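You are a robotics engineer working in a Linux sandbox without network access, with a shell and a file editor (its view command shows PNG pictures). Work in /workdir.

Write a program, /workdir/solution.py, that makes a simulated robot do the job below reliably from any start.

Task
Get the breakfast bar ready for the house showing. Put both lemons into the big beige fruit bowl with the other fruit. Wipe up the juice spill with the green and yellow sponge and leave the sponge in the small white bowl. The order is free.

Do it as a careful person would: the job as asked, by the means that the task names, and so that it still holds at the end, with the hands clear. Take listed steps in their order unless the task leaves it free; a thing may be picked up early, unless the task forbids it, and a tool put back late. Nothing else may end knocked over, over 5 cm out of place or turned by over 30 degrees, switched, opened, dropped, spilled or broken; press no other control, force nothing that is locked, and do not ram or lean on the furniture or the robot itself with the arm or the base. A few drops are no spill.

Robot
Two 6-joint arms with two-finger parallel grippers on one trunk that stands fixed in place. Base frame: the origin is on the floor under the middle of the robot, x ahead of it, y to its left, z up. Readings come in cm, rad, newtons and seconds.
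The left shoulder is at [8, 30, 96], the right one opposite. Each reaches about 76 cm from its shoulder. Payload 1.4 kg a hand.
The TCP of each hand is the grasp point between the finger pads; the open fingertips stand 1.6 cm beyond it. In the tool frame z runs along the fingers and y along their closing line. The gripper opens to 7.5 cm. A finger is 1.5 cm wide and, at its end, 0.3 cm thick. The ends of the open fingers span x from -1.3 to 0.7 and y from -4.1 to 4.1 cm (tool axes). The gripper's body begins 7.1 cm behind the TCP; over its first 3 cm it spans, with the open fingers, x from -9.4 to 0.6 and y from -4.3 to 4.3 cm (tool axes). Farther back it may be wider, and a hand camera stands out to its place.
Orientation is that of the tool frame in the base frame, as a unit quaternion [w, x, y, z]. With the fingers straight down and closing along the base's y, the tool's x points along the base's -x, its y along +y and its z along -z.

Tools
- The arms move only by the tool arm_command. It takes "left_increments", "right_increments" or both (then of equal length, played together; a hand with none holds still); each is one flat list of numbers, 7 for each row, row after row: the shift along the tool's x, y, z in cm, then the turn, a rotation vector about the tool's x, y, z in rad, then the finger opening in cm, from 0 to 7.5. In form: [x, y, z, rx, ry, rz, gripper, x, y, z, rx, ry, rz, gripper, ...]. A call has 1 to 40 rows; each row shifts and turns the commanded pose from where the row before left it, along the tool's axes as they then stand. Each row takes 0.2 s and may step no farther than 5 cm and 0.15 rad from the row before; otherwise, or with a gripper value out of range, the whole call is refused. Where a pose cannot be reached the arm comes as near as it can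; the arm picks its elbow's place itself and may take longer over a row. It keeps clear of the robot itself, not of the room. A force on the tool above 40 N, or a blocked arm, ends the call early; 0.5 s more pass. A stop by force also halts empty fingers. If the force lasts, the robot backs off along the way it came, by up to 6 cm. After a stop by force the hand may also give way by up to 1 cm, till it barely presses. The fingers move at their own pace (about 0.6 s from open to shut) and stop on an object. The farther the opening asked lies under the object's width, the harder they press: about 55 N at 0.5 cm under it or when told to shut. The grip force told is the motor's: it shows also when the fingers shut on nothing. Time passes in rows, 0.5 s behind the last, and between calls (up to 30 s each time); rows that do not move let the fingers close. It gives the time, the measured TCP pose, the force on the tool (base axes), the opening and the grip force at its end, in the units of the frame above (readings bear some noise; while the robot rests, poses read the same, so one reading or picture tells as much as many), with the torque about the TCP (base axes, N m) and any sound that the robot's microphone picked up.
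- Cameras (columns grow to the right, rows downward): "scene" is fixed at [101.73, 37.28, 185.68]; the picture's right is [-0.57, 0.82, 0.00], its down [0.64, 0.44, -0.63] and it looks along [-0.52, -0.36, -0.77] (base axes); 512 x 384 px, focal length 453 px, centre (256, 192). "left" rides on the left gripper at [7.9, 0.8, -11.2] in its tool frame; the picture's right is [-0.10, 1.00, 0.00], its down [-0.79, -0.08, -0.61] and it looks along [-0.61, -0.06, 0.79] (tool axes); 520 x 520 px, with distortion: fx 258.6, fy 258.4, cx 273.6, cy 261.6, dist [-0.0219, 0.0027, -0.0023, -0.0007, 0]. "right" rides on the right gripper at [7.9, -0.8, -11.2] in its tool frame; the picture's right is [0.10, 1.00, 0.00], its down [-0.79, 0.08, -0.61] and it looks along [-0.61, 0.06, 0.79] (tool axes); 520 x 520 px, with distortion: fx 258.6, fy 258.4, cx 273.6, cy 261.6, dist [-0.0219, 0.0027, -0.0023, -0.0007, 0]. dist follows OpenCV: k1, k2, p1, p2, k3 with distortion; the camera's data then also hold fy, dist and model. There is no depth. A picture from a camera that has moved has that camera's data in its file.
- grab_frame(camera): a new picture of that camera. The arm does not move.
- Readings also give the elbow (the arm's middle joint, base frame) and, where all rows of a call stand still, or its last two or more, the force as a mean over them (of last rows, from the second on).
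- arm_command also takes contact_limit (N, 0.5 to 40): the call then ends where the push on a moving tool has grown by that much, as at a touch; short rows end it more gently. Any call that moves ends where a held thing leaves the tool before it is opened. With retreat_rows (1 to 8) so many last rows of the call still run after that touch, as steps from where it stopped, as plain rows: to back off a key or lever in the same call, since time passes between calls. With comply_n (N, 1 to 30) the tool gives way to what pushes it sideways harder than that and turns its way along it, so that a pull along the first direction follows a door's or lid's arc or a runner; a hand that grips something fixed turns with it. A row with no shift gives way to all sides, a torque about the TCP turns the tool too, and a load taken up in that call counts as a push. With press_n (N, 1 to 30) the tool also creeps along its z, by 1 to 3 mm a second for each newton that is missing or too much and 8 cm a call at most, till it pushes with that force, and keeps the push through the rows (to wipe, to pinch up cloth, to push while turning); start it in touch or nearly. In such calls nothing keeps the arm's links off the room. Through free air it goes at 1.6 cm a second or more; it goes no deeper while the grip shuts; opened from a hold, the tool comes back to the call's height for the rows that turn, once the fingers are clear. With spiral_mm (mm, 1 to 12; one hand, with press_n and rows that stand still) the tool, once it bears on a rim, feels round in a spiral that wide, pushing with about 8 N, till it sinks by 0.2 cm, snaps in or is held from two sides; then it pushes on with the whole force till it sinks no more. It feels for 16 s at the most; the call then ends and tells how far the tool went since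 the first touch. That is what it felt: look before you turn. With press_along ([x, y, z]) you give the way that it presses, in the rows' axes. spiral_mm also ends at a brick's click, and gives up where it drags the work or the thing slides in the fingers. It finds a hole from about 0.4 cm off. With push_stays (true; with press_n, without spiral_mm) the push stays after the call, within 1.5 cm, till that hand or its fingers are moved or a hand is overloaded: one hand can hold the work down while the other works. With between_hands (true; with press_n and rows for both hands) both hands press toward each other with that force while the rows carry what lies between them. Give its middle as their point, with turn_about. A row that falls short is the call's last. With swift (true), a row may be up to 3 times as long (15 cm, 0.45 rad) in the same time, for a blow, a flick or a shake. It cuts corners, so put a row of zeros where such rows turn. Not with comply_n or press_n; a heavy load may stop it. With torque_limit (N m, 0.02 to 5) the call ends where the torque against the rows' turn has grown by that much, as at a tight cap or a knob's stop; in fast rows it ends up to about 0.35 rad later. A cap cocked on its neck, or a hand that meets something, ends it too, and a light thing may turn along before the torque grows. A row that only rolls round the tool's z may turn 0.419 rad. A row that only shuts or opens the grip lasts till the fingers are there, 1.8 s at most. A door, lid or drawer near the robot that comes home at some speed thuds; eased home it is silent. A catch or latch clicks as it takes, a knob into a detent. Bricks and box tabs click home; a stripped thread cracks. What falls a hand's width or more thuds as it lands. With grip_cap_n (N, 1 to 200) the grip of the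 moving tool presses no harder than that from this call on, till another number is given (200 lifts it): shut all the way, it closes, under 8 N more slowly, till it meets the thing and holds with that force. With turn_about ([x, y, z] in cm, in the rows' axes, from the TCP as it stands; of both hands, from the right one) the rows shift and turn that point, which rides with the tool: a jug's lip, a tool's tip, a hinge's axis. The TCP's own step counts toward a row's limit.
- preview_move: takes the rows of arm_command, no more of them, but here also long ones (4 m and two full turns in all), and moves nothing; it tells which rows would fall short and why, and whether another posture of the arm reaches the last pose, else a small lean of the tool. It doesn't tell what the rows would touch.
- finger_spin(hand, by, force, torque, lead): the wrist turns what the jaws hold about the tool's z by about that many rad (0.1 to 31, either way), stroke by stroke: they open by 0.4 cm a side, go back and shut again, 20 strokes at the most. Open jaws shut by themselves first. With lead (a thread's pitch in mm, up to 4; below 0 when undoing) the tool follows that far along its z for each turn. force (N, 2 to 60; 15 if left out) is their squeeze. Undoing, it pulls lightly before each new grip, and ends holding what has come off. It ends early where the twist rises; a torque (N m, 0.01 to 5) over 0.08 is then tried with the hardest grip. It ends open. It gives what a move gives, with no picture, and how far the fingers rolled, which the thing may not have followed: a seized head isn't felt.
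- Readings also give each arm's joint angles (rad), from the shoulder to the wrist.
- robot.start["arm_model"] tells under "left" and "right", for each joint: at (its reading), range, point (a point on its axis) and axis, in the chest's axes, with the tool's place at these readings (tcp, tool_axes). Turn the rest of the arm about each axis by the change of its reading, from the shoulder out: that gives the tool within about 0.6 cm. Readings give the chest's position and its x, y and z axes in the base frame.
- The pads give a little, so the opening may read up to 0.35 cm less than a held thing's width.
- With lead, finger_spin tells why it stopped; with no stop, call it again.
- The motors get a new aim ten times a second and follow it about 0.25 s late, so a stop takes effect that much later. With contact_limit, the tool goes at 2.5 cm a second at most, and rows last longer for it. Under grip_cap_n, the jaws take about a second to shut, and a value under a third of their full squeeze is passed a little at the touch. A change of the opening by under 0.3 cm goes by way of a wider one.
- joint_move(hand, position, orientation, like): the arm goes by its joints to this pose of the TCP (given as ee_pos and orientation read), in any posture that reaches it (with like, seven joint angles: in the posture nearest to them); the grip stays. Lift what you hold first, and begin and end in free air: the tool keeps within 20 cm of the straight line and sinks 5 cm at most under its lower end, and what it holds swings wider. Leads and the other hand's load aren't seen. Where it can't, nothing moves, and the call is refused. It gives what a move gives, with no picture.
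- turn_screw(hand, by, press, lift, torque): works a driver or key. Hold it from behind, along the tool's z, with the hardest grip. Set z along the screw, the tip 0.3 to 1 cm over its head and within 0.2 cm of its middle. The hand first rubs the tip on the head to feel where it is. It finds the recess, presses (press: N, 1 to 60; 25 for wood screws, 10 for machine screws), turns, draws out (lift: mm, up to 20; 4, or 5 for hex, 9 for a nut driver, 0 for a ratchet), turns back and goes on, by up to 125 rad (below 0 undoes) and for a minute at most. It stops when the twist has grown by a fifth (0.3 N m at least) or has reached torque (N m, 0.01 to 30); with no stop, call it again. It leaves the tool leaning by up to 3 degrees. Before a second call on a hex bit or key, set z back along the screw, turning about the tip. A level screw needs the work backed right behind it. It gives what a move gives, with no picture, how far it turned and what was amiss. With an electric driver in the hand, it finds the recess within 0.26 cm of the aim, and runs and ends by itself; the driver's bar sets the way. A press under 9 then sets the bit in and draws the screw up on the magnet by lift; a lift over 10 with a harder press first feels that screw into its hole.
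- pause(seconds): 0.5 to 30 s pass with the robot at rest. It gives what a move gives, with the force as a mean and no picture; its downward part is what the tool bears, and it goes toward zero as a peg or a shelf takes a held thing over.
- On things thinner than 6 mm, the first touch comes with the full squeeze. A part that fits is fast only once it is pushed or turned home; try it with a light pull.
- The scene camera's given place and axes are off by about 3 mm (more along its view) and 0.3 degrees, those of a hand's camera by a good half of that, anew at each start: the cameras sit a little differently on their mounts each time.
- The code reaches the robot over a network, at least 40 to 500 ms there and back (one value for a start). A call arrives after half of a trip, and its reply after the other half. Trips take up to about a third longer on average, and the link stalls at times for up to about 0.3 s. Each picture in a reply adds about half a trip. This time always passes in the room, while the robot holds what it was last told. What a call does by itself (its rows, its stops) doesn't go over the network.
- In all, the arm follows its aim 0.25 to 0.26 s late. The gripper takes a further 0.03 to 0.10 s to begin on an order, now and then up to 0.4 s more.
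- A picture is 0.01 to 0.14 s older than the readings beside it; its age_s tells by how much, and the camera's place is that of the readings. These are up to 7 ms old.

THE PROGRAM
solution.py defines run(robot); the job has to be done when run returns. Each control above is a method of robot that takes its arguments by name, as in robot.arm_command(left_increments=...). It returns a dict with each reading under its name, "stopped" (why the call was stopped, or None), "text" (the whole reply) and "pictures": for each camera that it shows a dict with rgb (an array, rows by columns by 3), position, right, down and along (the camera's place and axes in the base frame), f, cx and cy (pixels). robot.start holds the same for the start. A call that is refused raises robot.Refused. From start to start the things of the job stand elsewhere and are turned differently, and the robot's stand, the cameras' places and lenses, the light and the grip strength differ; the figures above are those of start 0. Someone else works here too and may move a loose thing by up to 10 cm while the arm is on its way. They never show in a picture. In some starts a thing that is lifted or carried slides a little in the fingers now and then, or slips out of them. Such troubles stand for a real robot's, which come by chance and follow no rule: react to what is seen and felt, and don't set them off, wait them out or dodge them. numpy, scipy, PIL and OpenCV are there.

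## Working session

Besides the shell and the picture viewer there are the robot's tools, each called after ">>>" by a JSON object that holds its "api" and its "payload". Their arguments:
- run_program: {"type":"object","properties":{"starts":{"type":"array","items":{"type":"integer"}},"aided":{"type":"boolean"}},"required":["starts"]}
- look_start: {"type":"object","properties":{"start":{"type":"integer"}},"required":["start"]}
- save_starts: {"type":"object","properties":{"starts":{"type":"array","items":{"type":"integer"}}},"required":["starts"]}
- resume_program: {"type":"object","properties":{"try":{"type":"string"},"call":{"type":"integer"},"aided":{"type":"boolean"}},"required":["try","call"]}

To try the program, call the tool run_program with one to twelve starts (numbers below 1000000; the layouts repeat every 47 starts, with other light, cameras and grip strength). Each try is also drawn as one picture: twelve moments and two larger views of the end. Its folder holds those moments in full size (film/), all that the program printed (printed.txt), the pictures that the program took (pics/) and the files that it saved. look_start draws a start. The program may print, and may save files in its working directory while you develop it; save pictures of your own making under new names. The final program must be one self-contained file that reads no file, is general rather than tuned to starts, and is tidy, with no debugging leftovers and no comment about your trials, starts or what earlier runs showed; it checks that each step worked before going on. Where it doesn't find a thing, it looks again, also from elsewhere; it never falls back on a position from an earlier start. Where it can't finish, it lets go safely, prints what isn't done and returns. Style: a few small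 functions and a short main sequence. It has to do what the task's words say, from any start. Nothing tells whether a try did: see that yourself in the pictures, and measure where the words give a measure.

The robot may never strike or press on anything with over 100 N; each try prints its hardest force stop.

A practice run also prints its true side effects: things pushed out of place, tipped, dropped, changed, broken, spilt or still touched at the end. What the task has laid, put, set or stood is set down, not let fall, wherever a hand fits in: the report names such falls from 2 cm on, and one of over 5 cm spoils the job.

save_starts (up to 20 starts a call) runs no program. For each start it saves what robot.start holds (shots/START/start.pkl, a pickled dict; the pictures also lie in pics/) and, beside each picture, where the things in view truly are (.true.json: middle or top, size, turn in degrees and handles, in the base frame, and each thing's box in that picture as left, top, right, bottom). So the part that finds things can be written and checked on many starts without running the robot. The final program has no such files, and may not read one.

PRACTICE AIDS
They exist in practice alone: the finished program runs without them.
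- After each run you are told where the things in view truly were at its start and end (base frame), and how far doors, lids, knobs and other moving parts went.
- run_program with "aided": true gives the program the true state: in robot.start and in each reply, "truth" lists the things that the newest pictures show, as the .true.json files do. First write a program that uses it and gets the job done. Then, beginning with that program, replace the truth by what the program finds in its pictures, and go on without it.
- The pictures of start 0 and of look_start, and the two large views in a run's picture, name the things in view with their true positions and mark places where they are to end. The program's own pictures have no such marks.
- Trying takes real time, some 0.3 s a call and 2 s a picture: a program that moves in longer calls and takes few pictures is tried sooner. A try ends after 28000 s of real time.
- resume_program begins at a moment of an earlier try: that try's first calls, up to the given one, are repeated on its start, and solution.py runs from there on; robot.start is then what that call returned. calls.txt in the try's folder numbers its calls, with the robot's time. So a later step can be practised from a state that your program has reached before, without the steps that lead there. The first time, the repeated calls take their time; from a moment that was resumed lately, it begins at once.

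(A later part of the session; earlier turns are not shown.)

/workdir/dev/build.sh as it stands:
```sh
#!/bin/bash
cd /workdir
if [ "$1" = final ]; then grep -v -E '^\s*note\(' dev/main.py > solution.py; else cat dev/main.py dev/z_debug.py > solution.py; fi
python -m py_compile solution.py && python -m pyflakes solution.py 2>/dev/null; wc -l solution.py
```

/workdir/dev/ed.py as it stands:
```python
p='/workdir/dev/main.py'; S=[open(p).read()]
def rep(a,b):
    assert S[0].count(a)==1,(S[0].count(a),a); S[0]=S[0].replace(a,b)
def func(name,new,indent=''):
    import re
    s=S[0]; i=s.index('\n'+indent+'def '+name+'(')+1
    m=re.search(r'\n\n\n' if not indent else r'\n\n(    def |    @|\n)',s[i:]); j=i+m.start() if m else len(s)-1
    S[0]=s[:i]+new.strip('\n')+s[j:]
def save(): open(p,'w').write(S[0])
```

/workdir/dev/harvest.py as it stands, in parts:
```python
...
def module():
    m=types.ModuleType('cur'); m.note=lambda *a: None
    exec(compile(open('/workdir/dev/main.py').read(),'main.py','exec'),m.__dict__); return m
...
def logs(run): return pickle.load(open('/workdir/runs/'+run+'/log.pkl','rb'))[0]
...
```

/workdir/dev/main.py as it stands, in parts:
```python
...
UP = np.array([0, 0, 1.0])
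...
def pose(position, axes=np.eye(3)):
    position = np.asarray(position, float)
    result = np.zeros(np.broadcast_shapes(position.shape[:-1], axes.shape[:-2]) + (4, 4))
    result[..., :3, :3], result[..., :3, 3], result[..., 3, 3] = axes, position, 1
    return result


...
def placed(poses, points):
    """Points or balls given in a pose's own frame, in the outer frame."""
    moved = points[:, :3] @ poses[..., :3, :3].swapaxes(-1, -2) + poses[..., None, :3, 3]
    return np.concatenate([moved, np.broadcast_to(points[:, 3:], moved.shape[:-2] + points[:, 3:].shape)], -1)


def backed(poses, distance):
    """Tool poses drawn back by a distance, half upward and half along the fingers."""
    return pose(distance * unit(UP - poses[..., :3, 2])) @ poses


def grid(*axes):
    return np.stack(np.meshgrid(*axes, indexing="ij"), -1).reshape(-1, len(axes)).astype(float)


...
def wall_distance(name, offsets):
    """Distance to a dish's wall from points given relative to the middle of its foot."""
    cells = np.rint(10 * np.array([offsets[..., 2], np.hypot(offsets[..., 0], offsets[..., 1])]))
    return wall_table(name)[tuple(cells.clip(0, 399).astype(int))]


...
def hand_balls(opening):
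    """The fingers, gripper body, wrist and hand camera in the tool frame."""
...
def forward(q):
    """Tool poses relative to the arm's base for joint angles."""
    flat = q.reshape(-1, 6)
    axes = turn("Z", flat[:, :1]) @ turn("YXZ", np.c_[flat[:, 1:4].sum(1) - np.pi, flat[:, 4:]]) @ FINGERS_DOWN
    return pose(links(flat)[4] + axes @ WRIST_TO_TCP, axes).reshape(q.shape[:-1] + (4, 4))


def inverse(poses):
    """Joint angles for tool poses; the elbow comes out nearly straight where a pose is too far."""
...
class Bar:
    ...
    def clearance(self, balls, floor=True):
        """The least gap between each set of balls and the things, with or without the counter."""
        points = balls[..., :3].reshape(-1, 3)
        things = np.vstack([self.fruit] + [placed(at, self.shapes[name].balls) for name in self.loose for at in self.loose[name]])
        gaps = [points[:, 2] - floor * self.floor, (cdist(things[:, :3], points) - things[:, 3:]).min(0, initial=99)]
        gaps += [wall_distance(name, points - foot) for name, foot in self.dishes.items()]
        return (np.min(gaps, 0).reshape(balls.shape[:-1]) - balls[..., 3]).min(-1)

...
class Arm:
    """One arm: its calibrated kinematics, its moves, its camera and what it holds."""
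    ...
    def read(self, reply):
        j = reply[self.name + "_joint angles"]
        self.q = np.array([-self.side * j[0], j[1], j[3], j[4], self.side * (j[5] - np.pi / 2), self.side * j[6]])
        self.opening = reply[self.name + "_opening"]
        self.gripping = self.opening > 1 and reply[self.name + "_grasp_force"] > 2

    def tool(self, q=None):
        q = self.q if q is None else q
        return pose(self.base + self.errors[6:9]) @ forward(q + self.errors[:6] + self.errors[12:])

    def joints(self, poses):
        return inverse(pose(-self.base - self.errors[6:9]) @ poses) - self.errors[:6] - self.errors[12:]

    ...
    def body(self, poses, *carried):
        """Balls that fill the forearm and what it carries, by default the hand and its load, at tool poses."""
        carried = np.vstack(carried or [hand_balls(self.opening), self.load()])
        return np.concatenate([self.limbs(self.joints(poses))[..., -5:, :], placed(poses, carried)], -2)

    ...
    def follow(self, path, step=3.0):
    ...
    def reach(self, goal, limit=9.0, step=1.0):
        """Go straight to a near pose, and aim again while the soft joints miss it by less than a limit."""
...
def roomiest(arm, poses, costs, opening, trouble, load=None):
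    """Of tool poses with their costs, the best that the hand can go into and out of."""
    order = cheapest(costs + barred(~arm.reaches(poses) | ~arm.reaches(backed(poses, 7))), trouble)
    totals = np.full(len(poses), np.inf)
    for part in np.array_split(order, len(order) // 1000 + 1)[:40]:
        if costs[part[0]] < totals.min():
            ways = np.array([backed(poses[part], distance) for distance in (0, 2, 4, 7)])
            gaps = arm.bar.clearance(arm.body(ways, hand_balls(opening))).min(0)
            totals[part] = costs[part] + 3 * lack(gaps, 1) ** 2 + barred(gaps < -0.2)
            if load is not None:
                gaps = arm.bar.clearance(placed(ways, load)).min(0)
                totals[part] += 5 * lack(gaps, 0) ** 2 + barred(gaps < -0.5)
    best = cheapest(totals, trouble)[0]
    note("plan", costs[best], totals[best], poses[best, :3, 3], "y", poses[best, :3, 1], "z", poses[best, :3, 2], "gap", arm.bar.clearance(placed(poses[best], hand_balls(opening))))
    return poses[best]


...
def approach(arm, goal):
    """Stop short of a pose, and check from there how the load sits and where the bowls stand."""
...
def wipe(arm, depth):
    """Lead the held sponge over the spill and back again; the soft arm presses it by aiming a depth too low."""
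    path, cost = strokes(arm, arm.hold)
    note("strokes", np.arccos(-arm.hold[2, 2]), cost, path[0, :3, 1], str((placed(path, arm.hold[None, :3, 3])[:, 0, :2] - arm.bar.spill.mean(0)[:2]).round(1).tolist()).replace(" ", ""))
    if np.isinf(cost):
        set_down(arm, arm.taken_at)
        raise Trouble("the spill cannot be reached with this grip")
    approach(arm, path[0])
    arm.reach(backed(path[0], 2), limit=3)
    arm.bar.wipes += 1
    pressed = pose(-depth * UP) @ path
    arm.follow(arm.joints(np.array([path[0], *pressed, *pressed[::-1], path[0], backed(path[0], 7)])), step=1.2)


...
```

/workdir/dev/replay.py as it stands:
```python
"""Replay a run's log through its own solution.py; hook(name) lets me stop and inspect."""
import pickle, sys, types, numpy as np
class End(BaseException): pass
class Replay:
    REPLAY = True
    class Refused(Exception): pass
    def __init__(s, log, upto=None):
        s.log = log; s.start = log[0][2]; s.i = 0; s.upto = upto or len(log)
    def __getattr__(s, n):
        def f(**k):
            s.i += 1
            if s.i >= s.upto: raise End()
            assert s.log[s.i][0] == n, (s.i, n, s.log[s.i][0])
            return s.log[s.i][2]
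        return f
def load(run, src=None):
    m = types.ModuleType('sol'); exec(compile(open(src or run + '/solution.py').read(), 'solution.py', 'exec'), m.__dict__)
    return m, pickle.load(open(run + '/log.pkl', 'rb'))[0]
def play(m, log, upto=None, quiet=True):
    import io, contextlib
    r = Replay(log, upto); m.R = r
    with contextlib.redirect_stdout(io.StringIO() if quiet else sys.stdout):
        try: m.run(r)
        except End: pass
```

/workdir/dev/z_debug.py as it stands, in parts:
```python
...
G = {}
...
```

View /tmp/m.png

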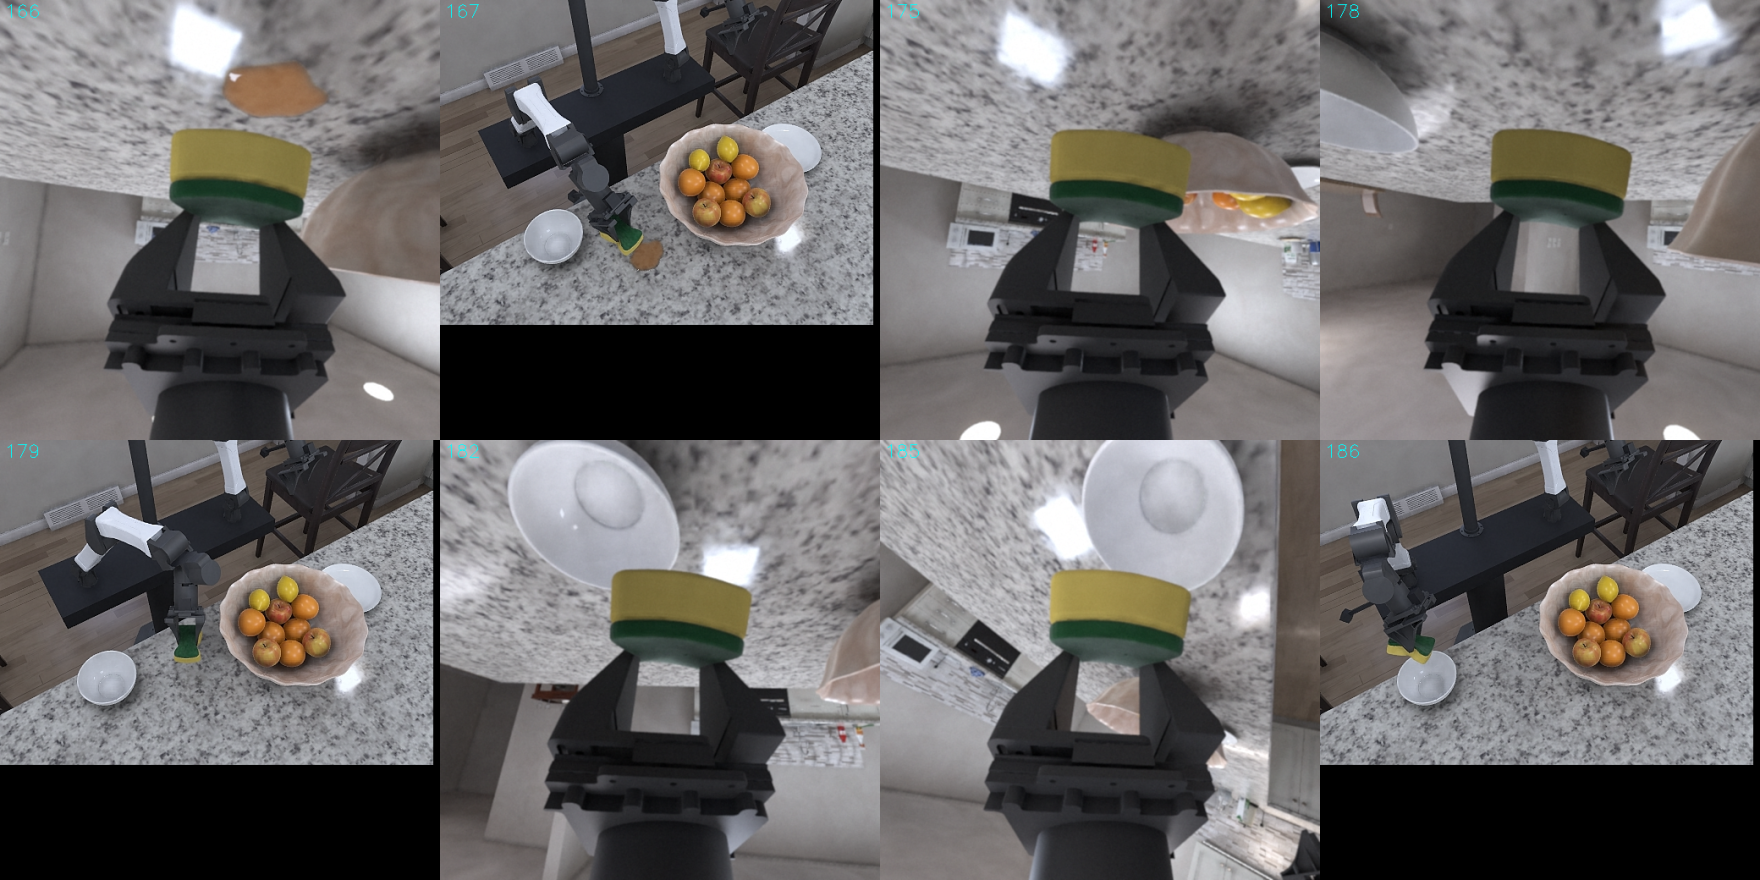

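```bash
cd /workdir; cat > dev/wgap.py <<'E'
import sys; sys.path.insert(0,'/workdir/dev')
from harvest import *
import re, glob, os
m=module()
for d in sorted(sum([glob.glob('/workdir/runs/'+p+'*') for p in sys.argv[1:]],[])):
    run=os.path.basename(d); L=logs(run); lines=open(d+'/printed.txt').read().split('\n')
    class R: start=L[0][2]
    a=m.Arm(R,None,'right'); cam=None; bowl=None; res=None; inw=False; before=None
    for line in lines:
        g=re.match(r"#(\d+) grab_frame \{'camera': '(\w+)'",line)
        if g: cam=g[2]
        if line.strip().startswith('jump') and cam=='right':
            p=[np.array(x.split(),float) for x in re.findall(r'\[([^\]]*)\]',line)]
            a.errors=np.r_[np.radians(p[1]),p[2],np.zeros(6)]
        g=re.match(r"\s*dish small bowl \[([^\]]*)\] (\S+) 3",line)
        if g:
            bowl=np.array(g[1].split(),float)
            if res is not None:
                if res[0]<3: print(run,'gap %.1f ball %s camgap %.1f camz %.1f head %s'%res,'shift',(bowl-before)[:2])
                res=None
        if 'strokes' in line: inw=True; before=bowl; head=line.split('[')[1][:11]+line.split()[2]
        if '=====' in line: inw=False
        g=re.match(r"#(\d+) r n=(\d+)",line)
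        if g and inw and int(g[2])>20 and bowl is not None:
            i=int(g[1]); j=i-1
            while 'right_joint angles' not in L[j][2]: j-=1
            a.read(L[j][2]); P=m.forward(a.q); Ps=[]
            for r in np.reshape(L[i][1]['right_increments'],(-1,7)):
                P=P@m.pose(r[:3],m.Rotation.from_rotvec(r[3:6]).as_matrix()); Ps.append(P)
            T=a.tool(m.inverse(np.array(Ps))); T[:,2,3]=np.maximum(T[:,2,3],94.8)
            hb=m.hand_balls(4.1); B=m.placed(T,hb); G=m.wall_distance('small bowl',B[...,:3]-bowl)-B[...,3]
            k=np.unravel_index(G.argmin(),G.shape)
            r=(G.min(),hb[k[1],:3],G[:,-1].min(),B[k[0],-1,2],head)
            if res is None or r[0]<res[0]: res=r
E
python dev/wgap.py 018 019 022 023
```

```text
018_start10011 gap 0.8 ball [-0.5  -3.25 -6.  ] camgap 2.7 camz 96.6 head 0.21 0.98 01.06 shift [0.  0.2]
018_start14622 gap 1.5 ball [  8.5   0.  -12. ] camgap 1.5 camz 98.8 head -0.68  0.730.18 shift [-0.2  0. ]
018_start1983 gap -0.8 ball [  8.5   0.  -12. ] camgap -0.8 camz 99.5 head -0.51  0.860.33 shift [-0.4 -1. ]
018_start235144 gap 2.5 ball [-1.1 -2.8 -8.6] camgap 4.3 camz 95.9 head -0.22  0.971.08 shift [0.2 0. ]
018_start3025 gap 1.5 ball [  8.5   0.  -12. ] camgap 1.5 camz 100.3 head -0.67  0.740.28 shift [-0.2  0.2]
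018_start365527 gap -0.6 ball [  8.5   0.  -12. ] camgap -0.6 camz 99.2 head -0.76  0.650.46 shift [-0.6  0.2]
018_start417754 gap 1.6 ball [-0.5  -3.25 -6.  ] camgap 4.1 camz 100.4 head 0.2  0.98 00.49 shift [0. 0.]
018_start42545 gap 1.7 ball [  8.5   0.  -12. ] camgap 1.7 camz 98.8 head -0.68  0.730.17 shift [0. 0.]
018_start61 gap 0.7 ball [-1.1 -2.8 -8.6] camgap 1.1 camz 96.8 head 0.07 1.   01.97 shift [0. 0.]
018_start705012 gap 0.7 ball [-0.5  -3.25 -6.  ] camgap 0.9 camz 97.8 head -0.67  0.740.5 shift [ 0.2 -0.2]
018_start92920 gap 0.8 ball [  8.5   0.  -12. ] camgap 0.8 camz 96.9 head -0.23  0.970.96 shift [0. 0.]
018_start940533 gap 1.0 ball [  8.5   0.  -12. ] camgap 1.0 camz 97.7 head -0.68  0.730.22 shift [ 0.  -0.2]
019_start127765 gap 1.4 ball [  8.5   0.  -12. ] camgap 1.4 camz 98.0 head -0.15  0.990.81 shift [0. 0.]
019_start147630 gap 2.5 ball [-1.1 -2.8 -8.6] camgap 4.3 camz 95.5 head -0.23  0.971.1 shift [ 0.2 -0.2]
019_start15089 gap 0.3 ball [  8.5   0.  -12. ] camgap 0.3 camz 100.5 head -0.32  0.950.69 shift [0. 0.]
019_start1983 gap 1.5 ball [  8.5   0.  -12. ] camgap 1.5 camz 99.0 head -0.51  0.860.34 shift [0. 0.]
019_start208872 gap 1.8 ball [  8.5   0.  -12. ] camgap 1.8 camz 97.8 head -0.17  0.990.54 shift [0.  0.2]
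019_start3634 gap -0.2 ball [-2.7  -2.65 -4.  ] camgap 7.9 camz 97.9 head 0.36 0.93 01.07 shift [-0.2 -0.2]
019_start365527 gap 1.6 ball [  8.5   0.  -12. ] camgap 1.6 camz 99.0 head -0.66  0.750.37 shift [0. 0.]
019_start464179 gap 0.3 ball [-1.1 -2.8 -8.6] camgap 1.5 camz 95.7 head 0.14 0.99 01.78 shift [ 0.  -0.2]
019_start564060 gap 0.6 ball [-2.7  -2.65 -4.  ] camgap 10.4 camz 100.0 head 0.2  0.98 00.71 shift [0. 0.]
019_start760474 gap 0.9 ball [  8.5   0.  -12. ] camgap 0.9 camz 97.9 head 0.07 1.   02.28 shift [-0.2  0. ]
019_start760474 gap 1.3 ball [  8.5   0.  -12. ] camgap 1.3 camz 99.4 head -0.3   0.962.45 shift [0. 0.]
022_start155 gap 0.2 ball [  8.5   0.  -12. ] camgap 0.2 camz 97.8 head 0.06 1.   01.87 shift [0. 0.]
022_start188 gap 1.1 ball [-1.1 -2.8 -8.6] camgap 1.5 camz 96.6 head -0.07  1.  1.18 shift [-0.2 -0.2]
022_start190 gap 0.5 ball [  8.5   0.  -12. ] camgap 0.5 camz 98.2 head -0.31  0.950.9 shift [-0.2  0. ]
022_start193 gap 1.4 ball [  8.5   0.  -12. ] camgap 1.4 camz 100.0 head -0.68  0.740.27 shift [-0.2  0. ]
022_start195 gap 0.6 ball [-1.1 -2.8 -8.6] camgap 1.0 camz 95.7 head 0.13 0.99 01.78 shift [0.  0.2]
022_start197 gap 1.2 ball [  8.5   0.  -12. ] camgap 1.2 camz 99.2 head -0.52  0.850.7 shift [0. 0.]
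022_start201 gap 0.7 ball [-2.7  -2.65 -4.  ] camgap 10.2 camz 100.0 head 0.2  0.98 00.74 shift [ 0.2 -0.2]
022_start203 gap -0.2 ball [-2.7  -2.65 -4.  ] camgap 7.7 camz 98.2 head 0.36 0.93 00.93 shift [-0.2 -0.2]
022_start205 gap 1.3 ball [  8.5   0.  -12. ] camgap 1.3 camz 98.9 head -0.67  0.740.23 shift [-0.2  0. ]
022_start207 gap 1.6 ball [  8.5   0.  -12. ] camgap 1.6 camz 96.9 head -0.15  0.990.86 shift [0. 0.]
023_start189 gap 1.1 ball [-1.1 -2.8 -8.6] camgap 1.9 camz 96.8 head -0.08  1.  0.79 shift [0. 0.]
023_start191 gap 2.3 ball [-1.1 -2.8 -8.6] camgap 4.4 camz 95.5 head -0.23  0.970.78 shift [0. 0.]
023_start192 gap -0.6 ball [  8.5   0.  -12. ] camgap -0.6 camz 99.7 head -0.32  0.950.76 shift [-0.6 -1.6]
023_start196 gap 1.9 ball [  8.5   0.  -12. ] camgap 1.9 camz 99.2 head -0.64  0.770.27 shift [ 0.  -0.2]
023_start198 gap 1.6 ball [  8.5   0.  -12. ] camgap 1.6 camz 98.9 head -0.69  0.720.2 shift [0.2 0. ]
023_start200 gap 0.5 ball [  8.5   0.  -12. ] camgap 0.5 camz 97.8 head -0.66  0.750.55 shift [0. 0.]
023_start202 gap 0.7 ball [-1.1 -2.8 -8.6] camgap 0.9 camz 96.6 head 0.08 1.   02.28 shift [0. 0.]
023_start202 gap 1.6 ball [  8.5   0.  -12. ] camgap 1.6 camz 99.4 head -0.3   0.951.9 shift [0. 0.]
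023_start246 gap 1.4 ball [  8.5   0.  -12. ] camgap 1.4 camz 100.0 head -0.44  0.9 0.54 shift [0.2 0. ]
023_start254 gap 0.4 ball [  8.5   0.  -12. ] camgap 0.4 camz 98.1 head -0.3   0.951.12 shift [0. 0.]
```

```bash
cd /workdir; for d in runs/023_*; do echo -n "$d "; sed -n '/strokes/,/=====/p' $d/printed.txt | grep -B2 "=====" | head -2 | tr '\n' ' ' | cut -c1-220; echo; done
```

```text
runs/023_start152 #176 r n=3 t=338.2 [60.71, -35.18, 100.0] F[4.1, -0.2, 0.0] o=4.16 g=6.4      q [-0.12  0.6   1.1   0.7   0.1   0.08] true [ 60.56 -34.44  99.46] lag [ 0.09  0.5  -1.99] 

runs/023_start189 #169 r n=39 t=324.5 [63.99, -31.01, 99.32] F[6.8, 0.6, -0.3] o=4.17 g=6.6      q [-0.04  0.72  0.94  0.71  0.12  0.1 ] true [ 63.8  -30.93  99.78] lag [ 0.26  0.26 -1.81] 

runs/023_start191 #169 r n=39 t=329.9 [66.08, -31.65, 100.78] F[-1.1, 0.4, -2.1] o=4.11 g=7.2      q [-0.09  0.73  0.95  0.58  0.27  0.11] true [ 66.08 -31.08 100.15] lag [ 0.16  0.39 -1.31] 

runs/023_start192 #172 r n=36 t=302.5 [64.19, -24.78, 97.22] F[-2.1, 0.4, -3.4] o=4.1 g=6.0      q [0.05 0.8  0.87 0.75 0.17 0.15] true [ 63.57 -24.67  97.73] lag [ 0.11 -0.57 -3.82] 

runs/023_start194 #166 r n=5 t=305.8 [62.61, -22.21, 100.53] F[-5.2, 0.6, -4.9] o=4.22 g=6.3      q [0.09 0.64 1.06 0.64 0.22 0.23] true [ 62.61 -22.3   99.92] lag [ 0.08  0.3  -1.6 ] 

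runs/023_start196 #167 r n=7 t=333.9 [54.85, -32.39, 100.58] F[1.1, 0.4, -1.0] o=3.91 g=6.8      q [-0.18  0.53  1.13  0.97  0.57  0.69] true [ 55.37 -33.03 100.95] lag [ 0.07  0.23 -0.9 ] 

runs/023_start198 #164 r n=11 t=328.9 [55.49, -11.82, 100.09] F[7.0, 1.8, -0.2] o=4.22 g=6.8      q [0.27 0.56 1.13 0.78 0.34 0.34] true [ 55.71 -11.39  99.87] lag [ 0.07  0.23 -1.76] 

runs/023_start200 #162 r n=15 t=304.2 [55.41, -21.04, 99.37] F[2.6, 0.6, -0.4] o=4.17 g=6.6      q [0.08 0.51 1.23 0.8  0.41 0.48] true [ 55.78 -21.33 100.09] lag [ 0.05  0.17 -1.6 ] 

runs/023_start202 #167 r n=37 t=320.2 [61.38, -29.39, 98.69] F[7.0, 0.2, -0.7] o=4.12 g=5.5      q [ 0.04  0.64  1.07  0.71 -0.08  0.01] true [ 60.91 -29.46 100.08] lag [ 0.04 -0.18 -1.6 ] 

runs/023_start246 #177 r n=39 t=335.4 [63.16, -37.95, 100.5] F[-5.8, 2.1, -4.9] o=4.16 g=5.9      q [-0.25  0.81  0.75  0.88  0.5   0.5 ] true [ 63.99 -37.31  99.8 ] lag [ 0.23  0.38 -1.75] 

runs/023_start254 #168 r n=37 t=322.5 [64.5, -33.56, 98.97] F[0.3, -0.5, -3.0] o=4.14 g=6.7      q [-0.11  0.8   0.81  0.8   0.27  0.38] true [ 64.19 -33.66  99.13] lag [ 0.17  0.57 -2.29] 

runs/023_start293 #176 r n=37 t=336.6 [61.27, -36.54, 100.43] F[1.6, 0.7, -2.4] o=4.12 g=6.9      q [-0.17  0.64  1.01  0.75  0.22  0.21] true [ 61.34 -37.04  99.89] lag [ 0.16  0.09 -1.69] 
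```

```bash
cd /workdir/dev; cat > /tmp/e.py <<'E'
from ed import *
rep('''    approach(arm, path[0])
    arm.reach(backed(path[0], 2), limit=3)
    arm.bar.wipes += 1
    pressed = pose(-depth * UP) @ path
    arm.follow(arm.joints(np.array([path[0], *pressed, *pressed[::-1], path[0], backed(path[0], 7)])), step=1.2)''',
'''    first = arm.bar.clearance(arm.body(ways_in(path)), floor=False).min(0).clip(max=2.5).argmax()
    start, pressed = path[first], pose(-depth * UP) @ [*path[first:], *path[::-1], *path[:first + 1]]
    approach(arm, start)
    arm.reach(backed(start, 2), limit=3)
    arm.bar.wipes += 1
    arm.follow(arm.joints(np.array([start, *pressed, start, backed(start, 7)])), step=1.2)''')
rep('''            ways = np.array([backed(poses[part], distance) for distance in (0, 2, 4, 7)])
''','''            ways = ways_in(poses[part])
''')
rep('''def grid(*axes):''','''def ways_in(poses):
    return np.array([backed(poses, distance) for distance in (0, 2, 4, 7)])


def grid(*axes):''')
save()
E
PYTHONPATH=. python /tmp/e.py; ./build.sh; cd ..; sed -n '/hollows/,/=====/p' runs/023_start202/printed.txt | grep -v -E "calib|dish" | cut -c1-200
```

```text
1193 solution.py
    hollows [[-10.2, 7.0, 11.4], [-12.0, -1.2, 11.1], [2.2, 10.5, 8.9], [-0.2, 0.2, 9.8], [-3.8, -11.2, 10.6], [9.8, -0.2, 7.9], [7.2, -6.8, 7.9]]
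    plan 4.95 5.32 [ 56.58   6.92 105.48] y [0.25 0.96 0.16] z [ 0.78 -0.1  -0.62] gap 0.65
#58 l n=13 t=114.3 [54.13, 8.6, 111.94] F[-5.3, 4.0, -4.9] o=5.21 g=27.5 
    q [-0.51  0.59  0.68  1.04  0.31  0.02] true [ 53.39   7.79 113.01] lag [-0.17  0.49  1.23]
#59 pause t=115.4 o=5.21 g=28.3 o=7.49 g=0.1
#60 grab_frame {'camera': 'left'}
    jump [0.01 0.03 0.01] [-0.2  0.1 -0.3 -3.8  0.7  0.1] [-1.8 -0.2 -0.1  0.1  0.   0. ] [0. 0. 0. 0. 0. 0.]
    fit lemon [ 53.55   7.7  113.13] [ 0.95 -0.19 -0.25] 122 [0.14 0.22 1.5 ] [ 0.03 -0.06 -0.34 -0.   -0.02  0.01]
#61 grab_frame {'camera': 'scene'}
#62 l n=6 t=118.6 [55.94, 7.58, 107.07] F[2.3, -1.0, 2.9] o=5.21 g=27.6 
    q [-0.5   0.62  0.82  0.9   0.28  0.03] true [ 55.31   6.78 108.1 ] lag [-0.19 -0.27  0.37]
#63 l n=1 t=119.5 [56.01, 7.79, 106.74] F[-0.1, -0.5, 2.0] o=5.21 g=27.2 
    q [-0.5   0.62  0.83  0.9   0.28  0.04] true [ 55.36   6.92 107.75] lag [-0.1  -0.08 -0.06]
#64 l n=6 t=121.4 [57.25, 7.64, 104.47] F[-0.5, -1.1, 1.5] o=5.21 g=27.4 
    q [-0.49  0.64  0.89  0.82  0.27  0.03] true [ 56.56   6.79 105.5 ] lag [-0.02 -0.13  0.01]
#65 grab_frame {'camera': 'scene'}
#66 l n=1 t=122.9 [57.33, 7.77, 104.49] F[-2.9, 1.1, -0.7] o=6.4 g=0.3 
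#67 pause t=124.5 o=6.4 g=0.8 o=7.49 g=0.0
#68 l n=8 t=126.9 [54.78, 8.23, 110.23] F[9.4, -5.5, 7.3] o=6.4 g=0.1 
    q [-0.5   0.62  0.68  1.03  0.28  0.04] true [ 54.06   7.38 111.22] lag [ 0.5   0.07 -0.56]
#69 l n=1 t=127.8 [54.28, 8.28, 110.75] F[-7.0, 5.6, -7.1] o=6.4 g=0.0 
    q [-0.51  0.62  0.65  1.07  0.28  0.04] true [ 53.6    7.45 111.72] lag [-0.06  0.13  0.05]
#70 l n=1 t=128.8 [54.27, 8.26, 110.9] F[-0.1, 1.2, -1.4] o=7.49 g=0.1 
#71 pause t=130.5 o=7.49 g=0.1 o=7.49 g=0.0
    ===== put_away_lemons
    hollows [[-7.0, 12.0, 14.3], [-12.2, -1.0, 11.4], [2.5, 11.0, 9.7], [0.0, 0.5, 9.9], [-3.8, -11.0, 10.2], [9.8, 0.2, 7.8], [7.2, -6.8, 7.9]]
    plan 3.78 6.01 [ 60.67  12.67 107.69] y [0.23 0.96 0.13] z [ 0.84 -0.13 -0.52] gap 0.14
#102 l n=14 t=190.5 [57.62, 13.95, 113.4] F[1.7, -0.3, 0.2] o=5.31 g=27.9 
    q [-0.36  0.5   0.83  0.85  0.19 -0.05] true [ 56.91  13.38 114.53] lag [-0.38  0.18  0.73]
#103 pause t=191.6 o=5.31 g=28.1 o=7.49 g=0.0
#104 grab_frame {'camera': 'left'}
    jump [0. 0. 0.] [-0.2  0.1 -0.4 -3.6  0.7  0.1] [-1.7 -0.2 -0.1  0.1  0.   0. ] [0. 0. 0. 0. 0. 0.]
    fit lemon [ 57.1   13.5  114.71] [ 0.95 -0.24  0.2 ] 99 [0.05 0.08 0.17] [ 0.    0.18 -0.13  0.   -0.06  0.  ]
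    hold [-0.31  0.   -0.02] [-0.22  0.18  0.06]
#105 grab_frame {'camera': 'scene'}
#106 l n=6 t=194.6 [59.82, 13.02, 109.18] F[-1.5, -1.3, 1.3] o=5.31 g=27.7 
    q [-0.36  0.55  0.93  0.72  0.16 -0.06] true [ 59.13  12.39 110.34] lag [-0.31 -0.46  0.34]
#107 l n=1 t=195.4 [60.17, 13.31, 108.52] F[-7.5, 1.8, -4.1] o=5.31 g=27.8 
    q [-0.35  0.56  0.93  0.72  0.15 -0.06] true [ 59.5   12.78 109.67] lag [ 0.12  0.03 -0.4 ]
#108 l n=1 t=196.3 [60.34, 13.37, 108.37] F[0.2, -0.4, -2.1] o=5.31 g=28.3 
    q [-0.35  0.56  0.94  0.7   0.15 -0.06] true [ 59.66  12.74 109.45] lag [ 0.2  -0.1  -0.48]
#109 l n=4 t=197.8 [61.05, 13.31, 107.63] F[0.1, -1.3, 0.0] o=5.31 g=28.1 
    q [-0.34  0.57  0.96  0.65  0.15 -0.06] true [ 60.35  12.76 108.8 ] lag [-0.29  0.1   0.98]
#110 grab_frame {'camera': 'scene'}
#111 l n=1 t=199.2 [61.32, 13.28, 107.86] F[0.5, -0.8, 0.5] o=6.5 g=0.1 
#112 pause t=200.9 o=6.5 g=0.1 o=7.49 g=0.0
#113 l n=7 t=203.0 [58.63, 14.0, 111.75] F[3.1, 0.2, -2.6] o=6.5 g=0.0 
    q [-0.35  0.52  0.86  0.81  0.16 -0.06] true [ 57.93  13.45 112.88] lag [ 0.66  0.26 -1.05]
#114 l n=2 t=204.1 [57.99, 13.86, 113.36] F[-1.2, 0.8, -1.5] o=6.5 g=0.0 
    q [-0.36  0.53  0.79  0.87  0.17 -0.05] true [ 57.28  13.24 114.47] lag [-0.13  0.    0.75]
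#115 l n=1 t=204.9 [57.89, 13.84, 112.82] F[-5.3, 2.9, -6.2] o=6.5 g=0.0 
    q [-0.36  0.53  0.81  0.87  0.17 -0.05] true [ 57.2   13.28 114.  ] lag [-0.08  0.09 -0.04]
#116 l n=1 t=206.0 [57.88, 13.81, 112.84] F[2.8, -0.9, 1.4] o=7.49 g=0.0 
#117 pause t=207.7 o=7.49 g=0.0 o=7.49 g=0.0
    ===== put_away_lemons
```

>>> {"api": "run_program", "payload": {"starts": [192,20,21,22,23,24,25,26,27,28,29,30]}}

```text
start 192: the program ran to its end; ended at 387 s after 206 calls; force stops 0; side effects: none; picture: runs/024_start192/film.png
truly, at the start (base frame, cm): lemon middle [55.2, 38.7, 96.2], turned 63.0 degrees; fruit bowl middle [67.0, 6.0, 100.5], turned 90.0 degrees; lemon middle [64.5, 36.8, 95.8], turned 140.0 degrees; sponge middle [47.7, -19.1, 94.1]; cereal bowl middle [51.6, -38.4, 95.9], turned -15.0 degrees; side plate middle [61.0, 36.0, 93.5], turned 90.0 degrees; orange middle [59.2, -0.5, 101.8], turned 22.0 degrees
truly, at the end (base frame, cm): lemon middle [56.7, 13.8, 104.3], turned 51.0 degrees; fruit bowl middle [67.0, 6.0, 100.5], turned 90.0 degrees; lemon middle [55.0, 4.7, 103.0], turned 125.0 degrees; sponge middle [51.7, -38.4, 96.5]; cereal bowl middle [51.6, -38.4, 95.9], turned -15.0 degrees; side plate middle [61.0, 36.0, 93.5], turned 90.0 degrees; orange middle [63.1, 15.3, 101.6], turned -49.0 degrees; apple middle [59.5, 8.8, 100.0], turned -154.0 degrees

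start 20: the program ran to its end; ended at 523 s after 226 calls; force stops 0; side effects: none; picture: runs/024_start20/film.png
truly, at the start (base frame, cm): lemon middle [55.2, 33.7, 96.2], turned 63.0 degrees; fruit bowl middle [67.0, 1.0, 100.5], turned 90.0 degrees; lemon middle [64.5, 31.8, 95.8], turned 140.0 degrees; sponge middle [53.0, -23.0, 94.1]; cereal bowl middle [50.8, -35.9, 95.9], turned 97.0 degrees; side plate middle [61.0, 31.0, 93.5], turned 90.0 degrees; orange middle [59.2, -5.5, 101.8], turned 22.0 degrees; orange middle [62.8, 10.1, 101.6], turned -53.0 degrees; apple middle [59.3, 3.7, 100.0], turned -152.0 degrees; orange middle [65.9, 5.4, 97.7], turned 90.0 degrees
truly, at the end (base frame, cm): lemon middle [55.0, -0.5, 103.0], turned 64.0 degrees; fruit bowl middle [67.0, 1.0, 100.5], turned 90.0 degrees; lemon middle [56.7, 8.0, 104.5], turned 128.0 degrees; sponge middle [50.9, -35.7, 96.5]; cereal bowl middle [50.8, -35.9, 95.9], turned 97.0 degrees; side plate middle [61.0, 31.0, 93.5], turned 90.0 degrees; orange middle [62.9, 10.2, 101.6], turned -52.0 degrees; orange middle [59.3, -5.6, 101.7], turned 21.0 degrees

start 21: the program ran to its end; ended at 451 s after 230 calls; force stops 0; side effects: none; picture: runs/024_start21/film.png
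truly, at the start (base frame, cm): lemon middle [55.2, 43.7, 96.2], turned 63.0 degrees; fruit bowl middle [67.0, 11.0, 100.5], turned 90.0 degrees; lemon middle [64.5, 41.8, 95.8], turned 140.0 degrees; sponge middle [50.8, -14.9, 94.1]; cereal bowl middle [56.7, -38.6, 95.9], turned 60.0 degrees; side plate middle [61.0, 41.0, 93.5], turned 90.0 degrees
truly, at the end (base frame, cm): lemon middle [56.6, 18.2, 104.5], turned 40.0 degrees; fruit bowl middle [67.0, 11.0, 100.5], turned 90.0 degrees; lemon middle [62.0, 23.6, 106.4], turned -133.0 degrees; sponge middle [54.5, -46.7, 96.5]; cereal bowl middle [54.5, -46.7, 95.9], turned 61.0 degrees; side plate middle [61.0, 41.0, 93.5], turned 90.0 degrees; orange middle [62.9, 20.1, 101.6], turned -52.0 degrees; apple middle [59.3, 13.7, 100.0], turned -152.0 degrees; orange middle [66.0, 15.4, 97.7], turned 90.0 degrees; orange middle [59.2, 4.5, 101.8], turned 22.0 degrees

start 22: the program ran to its end; ended at 402 s after 203 calls; force stops 0; side effects: none; picture: runs/024_start22/film.png
truly, at the start (base frame, cm): lemon middle [45.2, 33.7, 96.2], turned 63.0 degrees; fruit bowl middle [57.0, 1.0, 100.5], turned 90.0 degrees; lemon middle [54.5, 31.8, 95.8], turned 140.0 degrees; sponge middle [37.3, -23.2, 94.1]; cereal bowl middle [53.7, -47.3, 95.9], turned -103.0 degrees; side plate middle [51.0, 31.0, 93.5], turned 90.0 degrees; orange middle [52.8, 10.1, 101.6], turned -53.0 degrees
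truly, at the end (base frame, cm): lemon middle [46.6, 8.5, 104.2], turned 55.0 degrees; fruit bowl middle [57.0, 1.0, 100.5], turned 90.0 degrees; lemon middle [45.0, -0.1, 102.9], turned 136.0 degrees; sponge middle [54.0, -47.3, 96.5]; cereal bowl middle [53.7, -47.3, 95.9], turned -103.0 degrees; side plate middle [51.0, 31.0, 93.5], turned 90.0 degrees; orange middle [53.2, 10.3, 101.6], turned -49.0 degrees; orange middle [49.1, -5.5, 101.7], turned 22.0 degrees; apple middle [49.5, 3.9, 100.0], turned -154.0 degrees; apple middle [57.9, -6.9, 99.6], turned -100.0 degrees; orange middle [56.0, 5.4, 97.7], turned 88.0 degrees; orange middle [53.5, -1.5, 97.5], turned 131.0 degrees

start 23: the program ran to its end; ended at 407 s after 203 calls; force stops 0; side effects: none; picture: runs/024_start23/film.png
truly, at the start (base frame, cm): lemon middle [55.2, 33.7, 96.2], turned 63.0 degrees; fruit bowl middle [67.0, 1.0, 100.5], turned 90.0 degrees; lemon middle [64.5, 31.8, 95.8], turned 140.0 degrees; sponge middle [49.7, -23.5, 94.1]; cereal bowl middle [62.8, -45.9, 95.9], turned 119.0 degrees; side plate middle [61.0, 31.0, 93.5], turned 90.0 degrees; orange middle [59.2, -5.5, 101.8], turned 22.0 degrees; orange middle [62.8, 10.1, 101.6], turned -53.0 degrees; apple middle [59.3, 3.7, 100.0], turned -152.0 degrees; orange middle [65.9, 5.4, 97.7], turned 90.0 degrees; orange middle [63.5, -1.5, 97.5], turned 132.0 degrees
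truly, at the end (base frame, cm): lemon middle [56.7, 8.3, 104.4], turned 76.0 degrees; fruit bowl middle [67.0, 1.0, 100.5], turned 90.0 degrees; lemon middle [55.1, -0.4, 103.1], turned 108.0 degrees; sponge middle [63.1, -45.8, 96.6]; cereal bowl middle [62.8, -45.9, 95.9], turned 119.0 degrees; side plate middle [61.0, 31.0, 93.5], turned 90.0 degrees; orange middle [63.3, 10.3, 101.7], turned -49.0 degrees; orange middle [59.3, -5.6, 101.8], turned 21.0 degrees

start 24: the program ran to its end; ended at 458 s after 208 calls; force stops 0; side effects: none; picture: runs/024_start24/film.png
truly, at the start (base frame, cm): lemon middle [55.2, 38.7, 96.2], turned 63.0 degrees; fruit bowl middle [67.0, 6.0, 100.5], turned 90.0 degrees; lemon middle [64.5, 36.8, 95.8], turned 140.0 degrees; sponge middle [49.8, -24.2, 94.1]; cereal bowl middle [62.0, -42.0, 95.9], turned 149.0 degrees; side plate middle [61.0, 36.0, 93.5], turned 90.0 degrees; orange middle [59.2, -0.5, 101.8], turned 22.0 degrees
truly, at the end (base frame, cm): lemon middle [56.5, 13.3, 104.3], turned 52.0 degrees; fruit bowl middle [67.0, 6.0, 100.5], turned 90.0 degrees; lemon middle [61.2, 18.5, 106.8], turned 120.0 degrees; sponge middle [62.3, -42.0, 96.5]; cereal bowl middle [62.0, -42.0, 95.9], turned 149.0 degrees; side plate middle [61.0, 36.0, 93.5], turned 90.0 degrees; orange middle [63.0, 15.2, 101.6], turned -51.0 degrees; apple middle [59.4, 8.8, 100.0], turned -153.0 degrees

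start 25: the program ran to its end; ended at 416 s after 215 calls; force stops 0; side effects: none; picture: runs/024_start25/film.png
truly, at the start (base frame, cm): lemon middle [55.2, 33.7, 96.2], turned 63.0 degrees; fruit bowl middle [67.0, 1.0, 100.5], turned 90.0 degrees; lemon middle [64.5, 31.8, 95.8], turned 140.0 degrees; sponge middle [50.1, -24.6, 94.1]; cereal bowl middle [55.6, -40.6, 95.9], turned -87.0 degrees; side plate middle [61.0, 31.0, 93.5], turned 90.0 degrees; orange middle [59.2, -5.5, 101.8], turned 22.0 degrees; orange middle [62.8, 10.1, 101.6], turned -53.0 degrees; apple middle [59.3, 3.7, 100.0], turned -152.0 degrees; orange middle [65.9, 5.4, 97.7], turned 90.0 degrees; orange middle [63.5, -1.5, 97.5], turned 132.0 degrees
truly, at the end (base frame, cm): lemon middle [56.3, 8.2, 104.4], turned 81.0 degrees; fruit bowl middle [67.0, 1.0, 100.5], turned 90.0 degrees; lemon middle [55.2, -0.3, 103.4], turned 112.0 degrees; sponge middle [55.1, -49.4, 96.5]; cereal bowl middle [54.9, -49.5, 95.9], turned -88.0 degrees; side plate middle [61.0, 31.0, 93.5], turned 90.0 degrees; orange middle [63.0, 10.2, 101.6], turned -51.0 degrees; orange middle [59.2, -5.6, 101.7], turned 21.0 degrees; apple middle [59.4, 3.8, 100.0], turned -153.0 degrees

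start 26: the program ran to its end; ended at 463 s after 221 calls; force stops 0; side effects: none; picture: runs/024_start26/film.png
truly, at the start (base frame, cm): lemon middle [45.2, 33.7, 96.2], turned 63.0 degrees; fruit bowl middle [57.0, 1.0, 100.5], turned 90.0 degrees; lemon middle [54.5, 31.8, 95.8], turned 140.0 degrees; sponge middle [38.1, -24.1, 94.1]; cereal bowl middle [59.7, -40.9, 95.9], turned 82.0 degrees; side plate middle [51.0, 31.0, 93.5], turned 90.0 degrees
truly, at the end (base frame, cm): lemon middle [46.6, 8.4, 104.3], turned 39.0 degrees; fruit bowl middle [57.0, 1.0, 100.5], turned 90.0 degrees; lemon middle [45.0, -0.3, 103.0], turned 140.0 degrees; sponge middle [60.6, -41.2, 96.6]; cereal bowl middle [60.1, -41.1, 95.9], turned 77.0 degrees; side plate middle [51.0, 31.0, 93.5], turned 90.0 degrees; orange middle [53.1, 10.2, 101.6], turned -51.0 degrees; orange middle [49.1, -5.5, 101.7], turned 22.0 degrees; apple middle [49.4, 3.8, 100.0], turned -153.0 degrees; apple middle [57.9, -6.9, 99.6], turned -100.0 degrees; orange middle [56.0, 5.4, 97.7], turned 90.0 degrees; orange middle [53.5, -1.5, 97.5], turned 131.0 degrees

start 27: the program ran to its end; ended at 929 s after 446 calls; force stops 0; side effects: none; picture: runs/024_start27/film.png
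truly, at the start (base frame, cm): lemon middle [55.2, 43.7, 96.2], turned 63.0 degrees; fruit bowl middle [67.0, 11.0, 100.5], turned 90.0 degrees; lemon middle [64.5, 41.8, 95.8], turned 140.0 degrees; sponge middle [52.6, -16.7, 94.1]; cereal bowl middle [59.0, -36.7, 95.9], turned 77.0 degrees; side plate middle [61.0, 41.0, 93.5], turned 90.0 degrees
truly, at the end (base frame, cm): lemon middle [56.6, 18.4, 104.2], turned 48.0 degrees; fruit bowl middle [67.0, 11.0, 100.5], turned 90.0 degrees; lemon middle [55.0, 9.6, 103.0], turned 129.0 degrees; sponge middle [59.1, -36.6, 96.5]; cereal bowl middle [59.0, -36.7, 95.9], turned 77.0 degrees; side plate middle [61.0, 41.0, 93.5], turned 90.0 degrees; orange middle [63.1, 20.2, 101.6], turned -50.0 degrees; apple middle [59.4, 13.8, 100.0], turned -152.0 degrees; orange middle [66.0, 15.4, 97.7], turned 89.0 degrees; orange middle [59.2, 4.4, 101.8], turned 21.0 degrees

start 28: the program ran to its end; ended at 491 s after 224 calls; force stops 0; side effects: none; picture: runs/024_start28/film.png
truly, at the start (base frame, cm): lemon middle [45.2, 43.7, 96.2], turned 63.0 degrees; fruit bowl middle [57.0, 11.0, 100.5], turned 90.0 degrees; lemon middle [54.5, 41.8, 95.8], turned 140.0 degrees; sponge middle [43.0, -13.0, 94.1]; cereal bowl middle [52.7, -39.4, 95.9], turned -131.0 degrees; side plate middle [51.0, 41.0, 93.5], turned 90.0 degrees; orange middle [52.8, 20.1, 101.6], turned -53.0 degrees; apple middle [49.3, 13.7, 100.0], turned -152.0 degrees
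truly, at the end (base frame, cm): lemon middle [46.7, 18.5, 104.3], turned 3.0 degrees; fruit bowl middle [57.0, 11.0, 100.5], turned 90.0 degrees; lemon middle [45.0, 9.7, 102.9], turned 131.0 degrees; sponge middle [52.8, -39.4, 96.6]; cereal bowl middle [52.7, -39.4, 95.9], turned -131.0 degrees; side plate middle [51.0, 41.0, 93.5], turned 90.0 degrees; orange middle [53.2, 20.3, 101.6], turned -49.0 degrees; apple middle [49.5, 13.8, 100.0], turned -154.0 degrees; orange middle [56.0, 15.4, 97.7], turned 88.0 degrees; orange middle [49.2, 4.5, 101.7], turned 22.0 degrees; orange middle [53.5, 8.5, 97.5], turned 132.0 degrees; apple middle [63.0, 16.3, 99.4], turned -50.0 degrees; orange middle [60.8, 9.4, 97.6], turned 167.0 degrees

start 29: the program ran to its end; ended at 413 s after 207 calls; force stops 0; side effects: none; picture: runs/024_start29/film.png
truly, at the start (base frame, cm): lemon middle [45.2, 33.7, 96.2], turned 63.0 degrees; fruit bowl middle [57.0, 1.0, 100.5], turned 90.0 degrees; lemon middle [54.5, 31.8, 95.8], turned 140.0 degrees; sponge middle [37.9, -28.4, 94.1]; cereal bowl middle [56.2, -44.3, 95.9], turned -60.0 degrees; side plate middle [51.0, 31.0, 93.5], turned 90.0 degrees
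truly, at the end (base frame, cm): lemon middle [46.6, 8.5, 104.3], turned 45.0 degrees; fruit bowl middle [57.0, 1.0, 100.5], turned 90.0 degrees; lemon middle [45.0, -0.5, 103.1], turned 146.0 degrees; sponge middle [56.3, -44.5, 96.5]; cereal bowl middle [56.2, -44.3, 95.9], turned -60.0 degrees; side plate middle [51.0, 31.0, 93.5], turned 90.0 degrees; orange middle [53.0, 10.2, 101.6], turned -51.0 degrees; orange middle [49.2, -5.6, 101.7], turned 21.0 degrees; apple middle [49.4, 3.8, 100.0], turned -153.0 degrees; orange middle [56.0, 5.4, 97.7], turned 89.0 degrees; apple middle [57.9, -6.9, 99.6], turned -100.0 degrees

start 30: the program ran to its end; ended at 394 s after 209 calls; force stops 0; side effects: none; picture: runs/024_start30/film.png
truly, at the start (base frame, cm): lemon middle [55.2, 33.7, 96.2], turned 63.0 degrees; fruit bowl middle [67.0, 1.0, 100.5], turned 90.0 degrees; lemon middle [64.5, 31.8, 95.8], turned 140.0 degrees; sponge middle [51.7, -25.1, 94.1]; cereal bowl middle [53.0, -42.1, 95.9], turned -171.0 degrees; side plate middle [61.0, 31.0, 93.5], turned 90.0 degrees; orange middle [59.2, -5.5, 101.8], turned 22.0 degrees; orange middle [62.8, 10.1, 101.6], turned -53.0 degrees; apple middle [59.3, 3.7, 100.0], turned -152.0 degrees; orange middle [65.9, 5.4, 97.7], turned 90.0 degrees; orange middle [63.5, -1.5, 97.5], turned 132.0 degrees
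truly, at the end (base frame, cm): lemon middle [54.9, -0.4, 103.0], turned 59.0 degrees; fruit bowl middle [67.0, 1.0, 100.5], turned 90.0 degrees; lemon middle [56.8, 8.5, 104.3], turned 126.0 degrees; sponge middle [53.1, -42.2, 96.5]; cereal bowl middle [53.0, -42.1, 95.9], turned -171.0 degrees; side plate middle [61.0, 31.0, 93.5], turned 90.0 degrees; orange middle [63.0, 10.2, 101.6], turned -50.0 degrees; orange middle [59.2, -5.6, 101.7], turned 22.0 degrees
```

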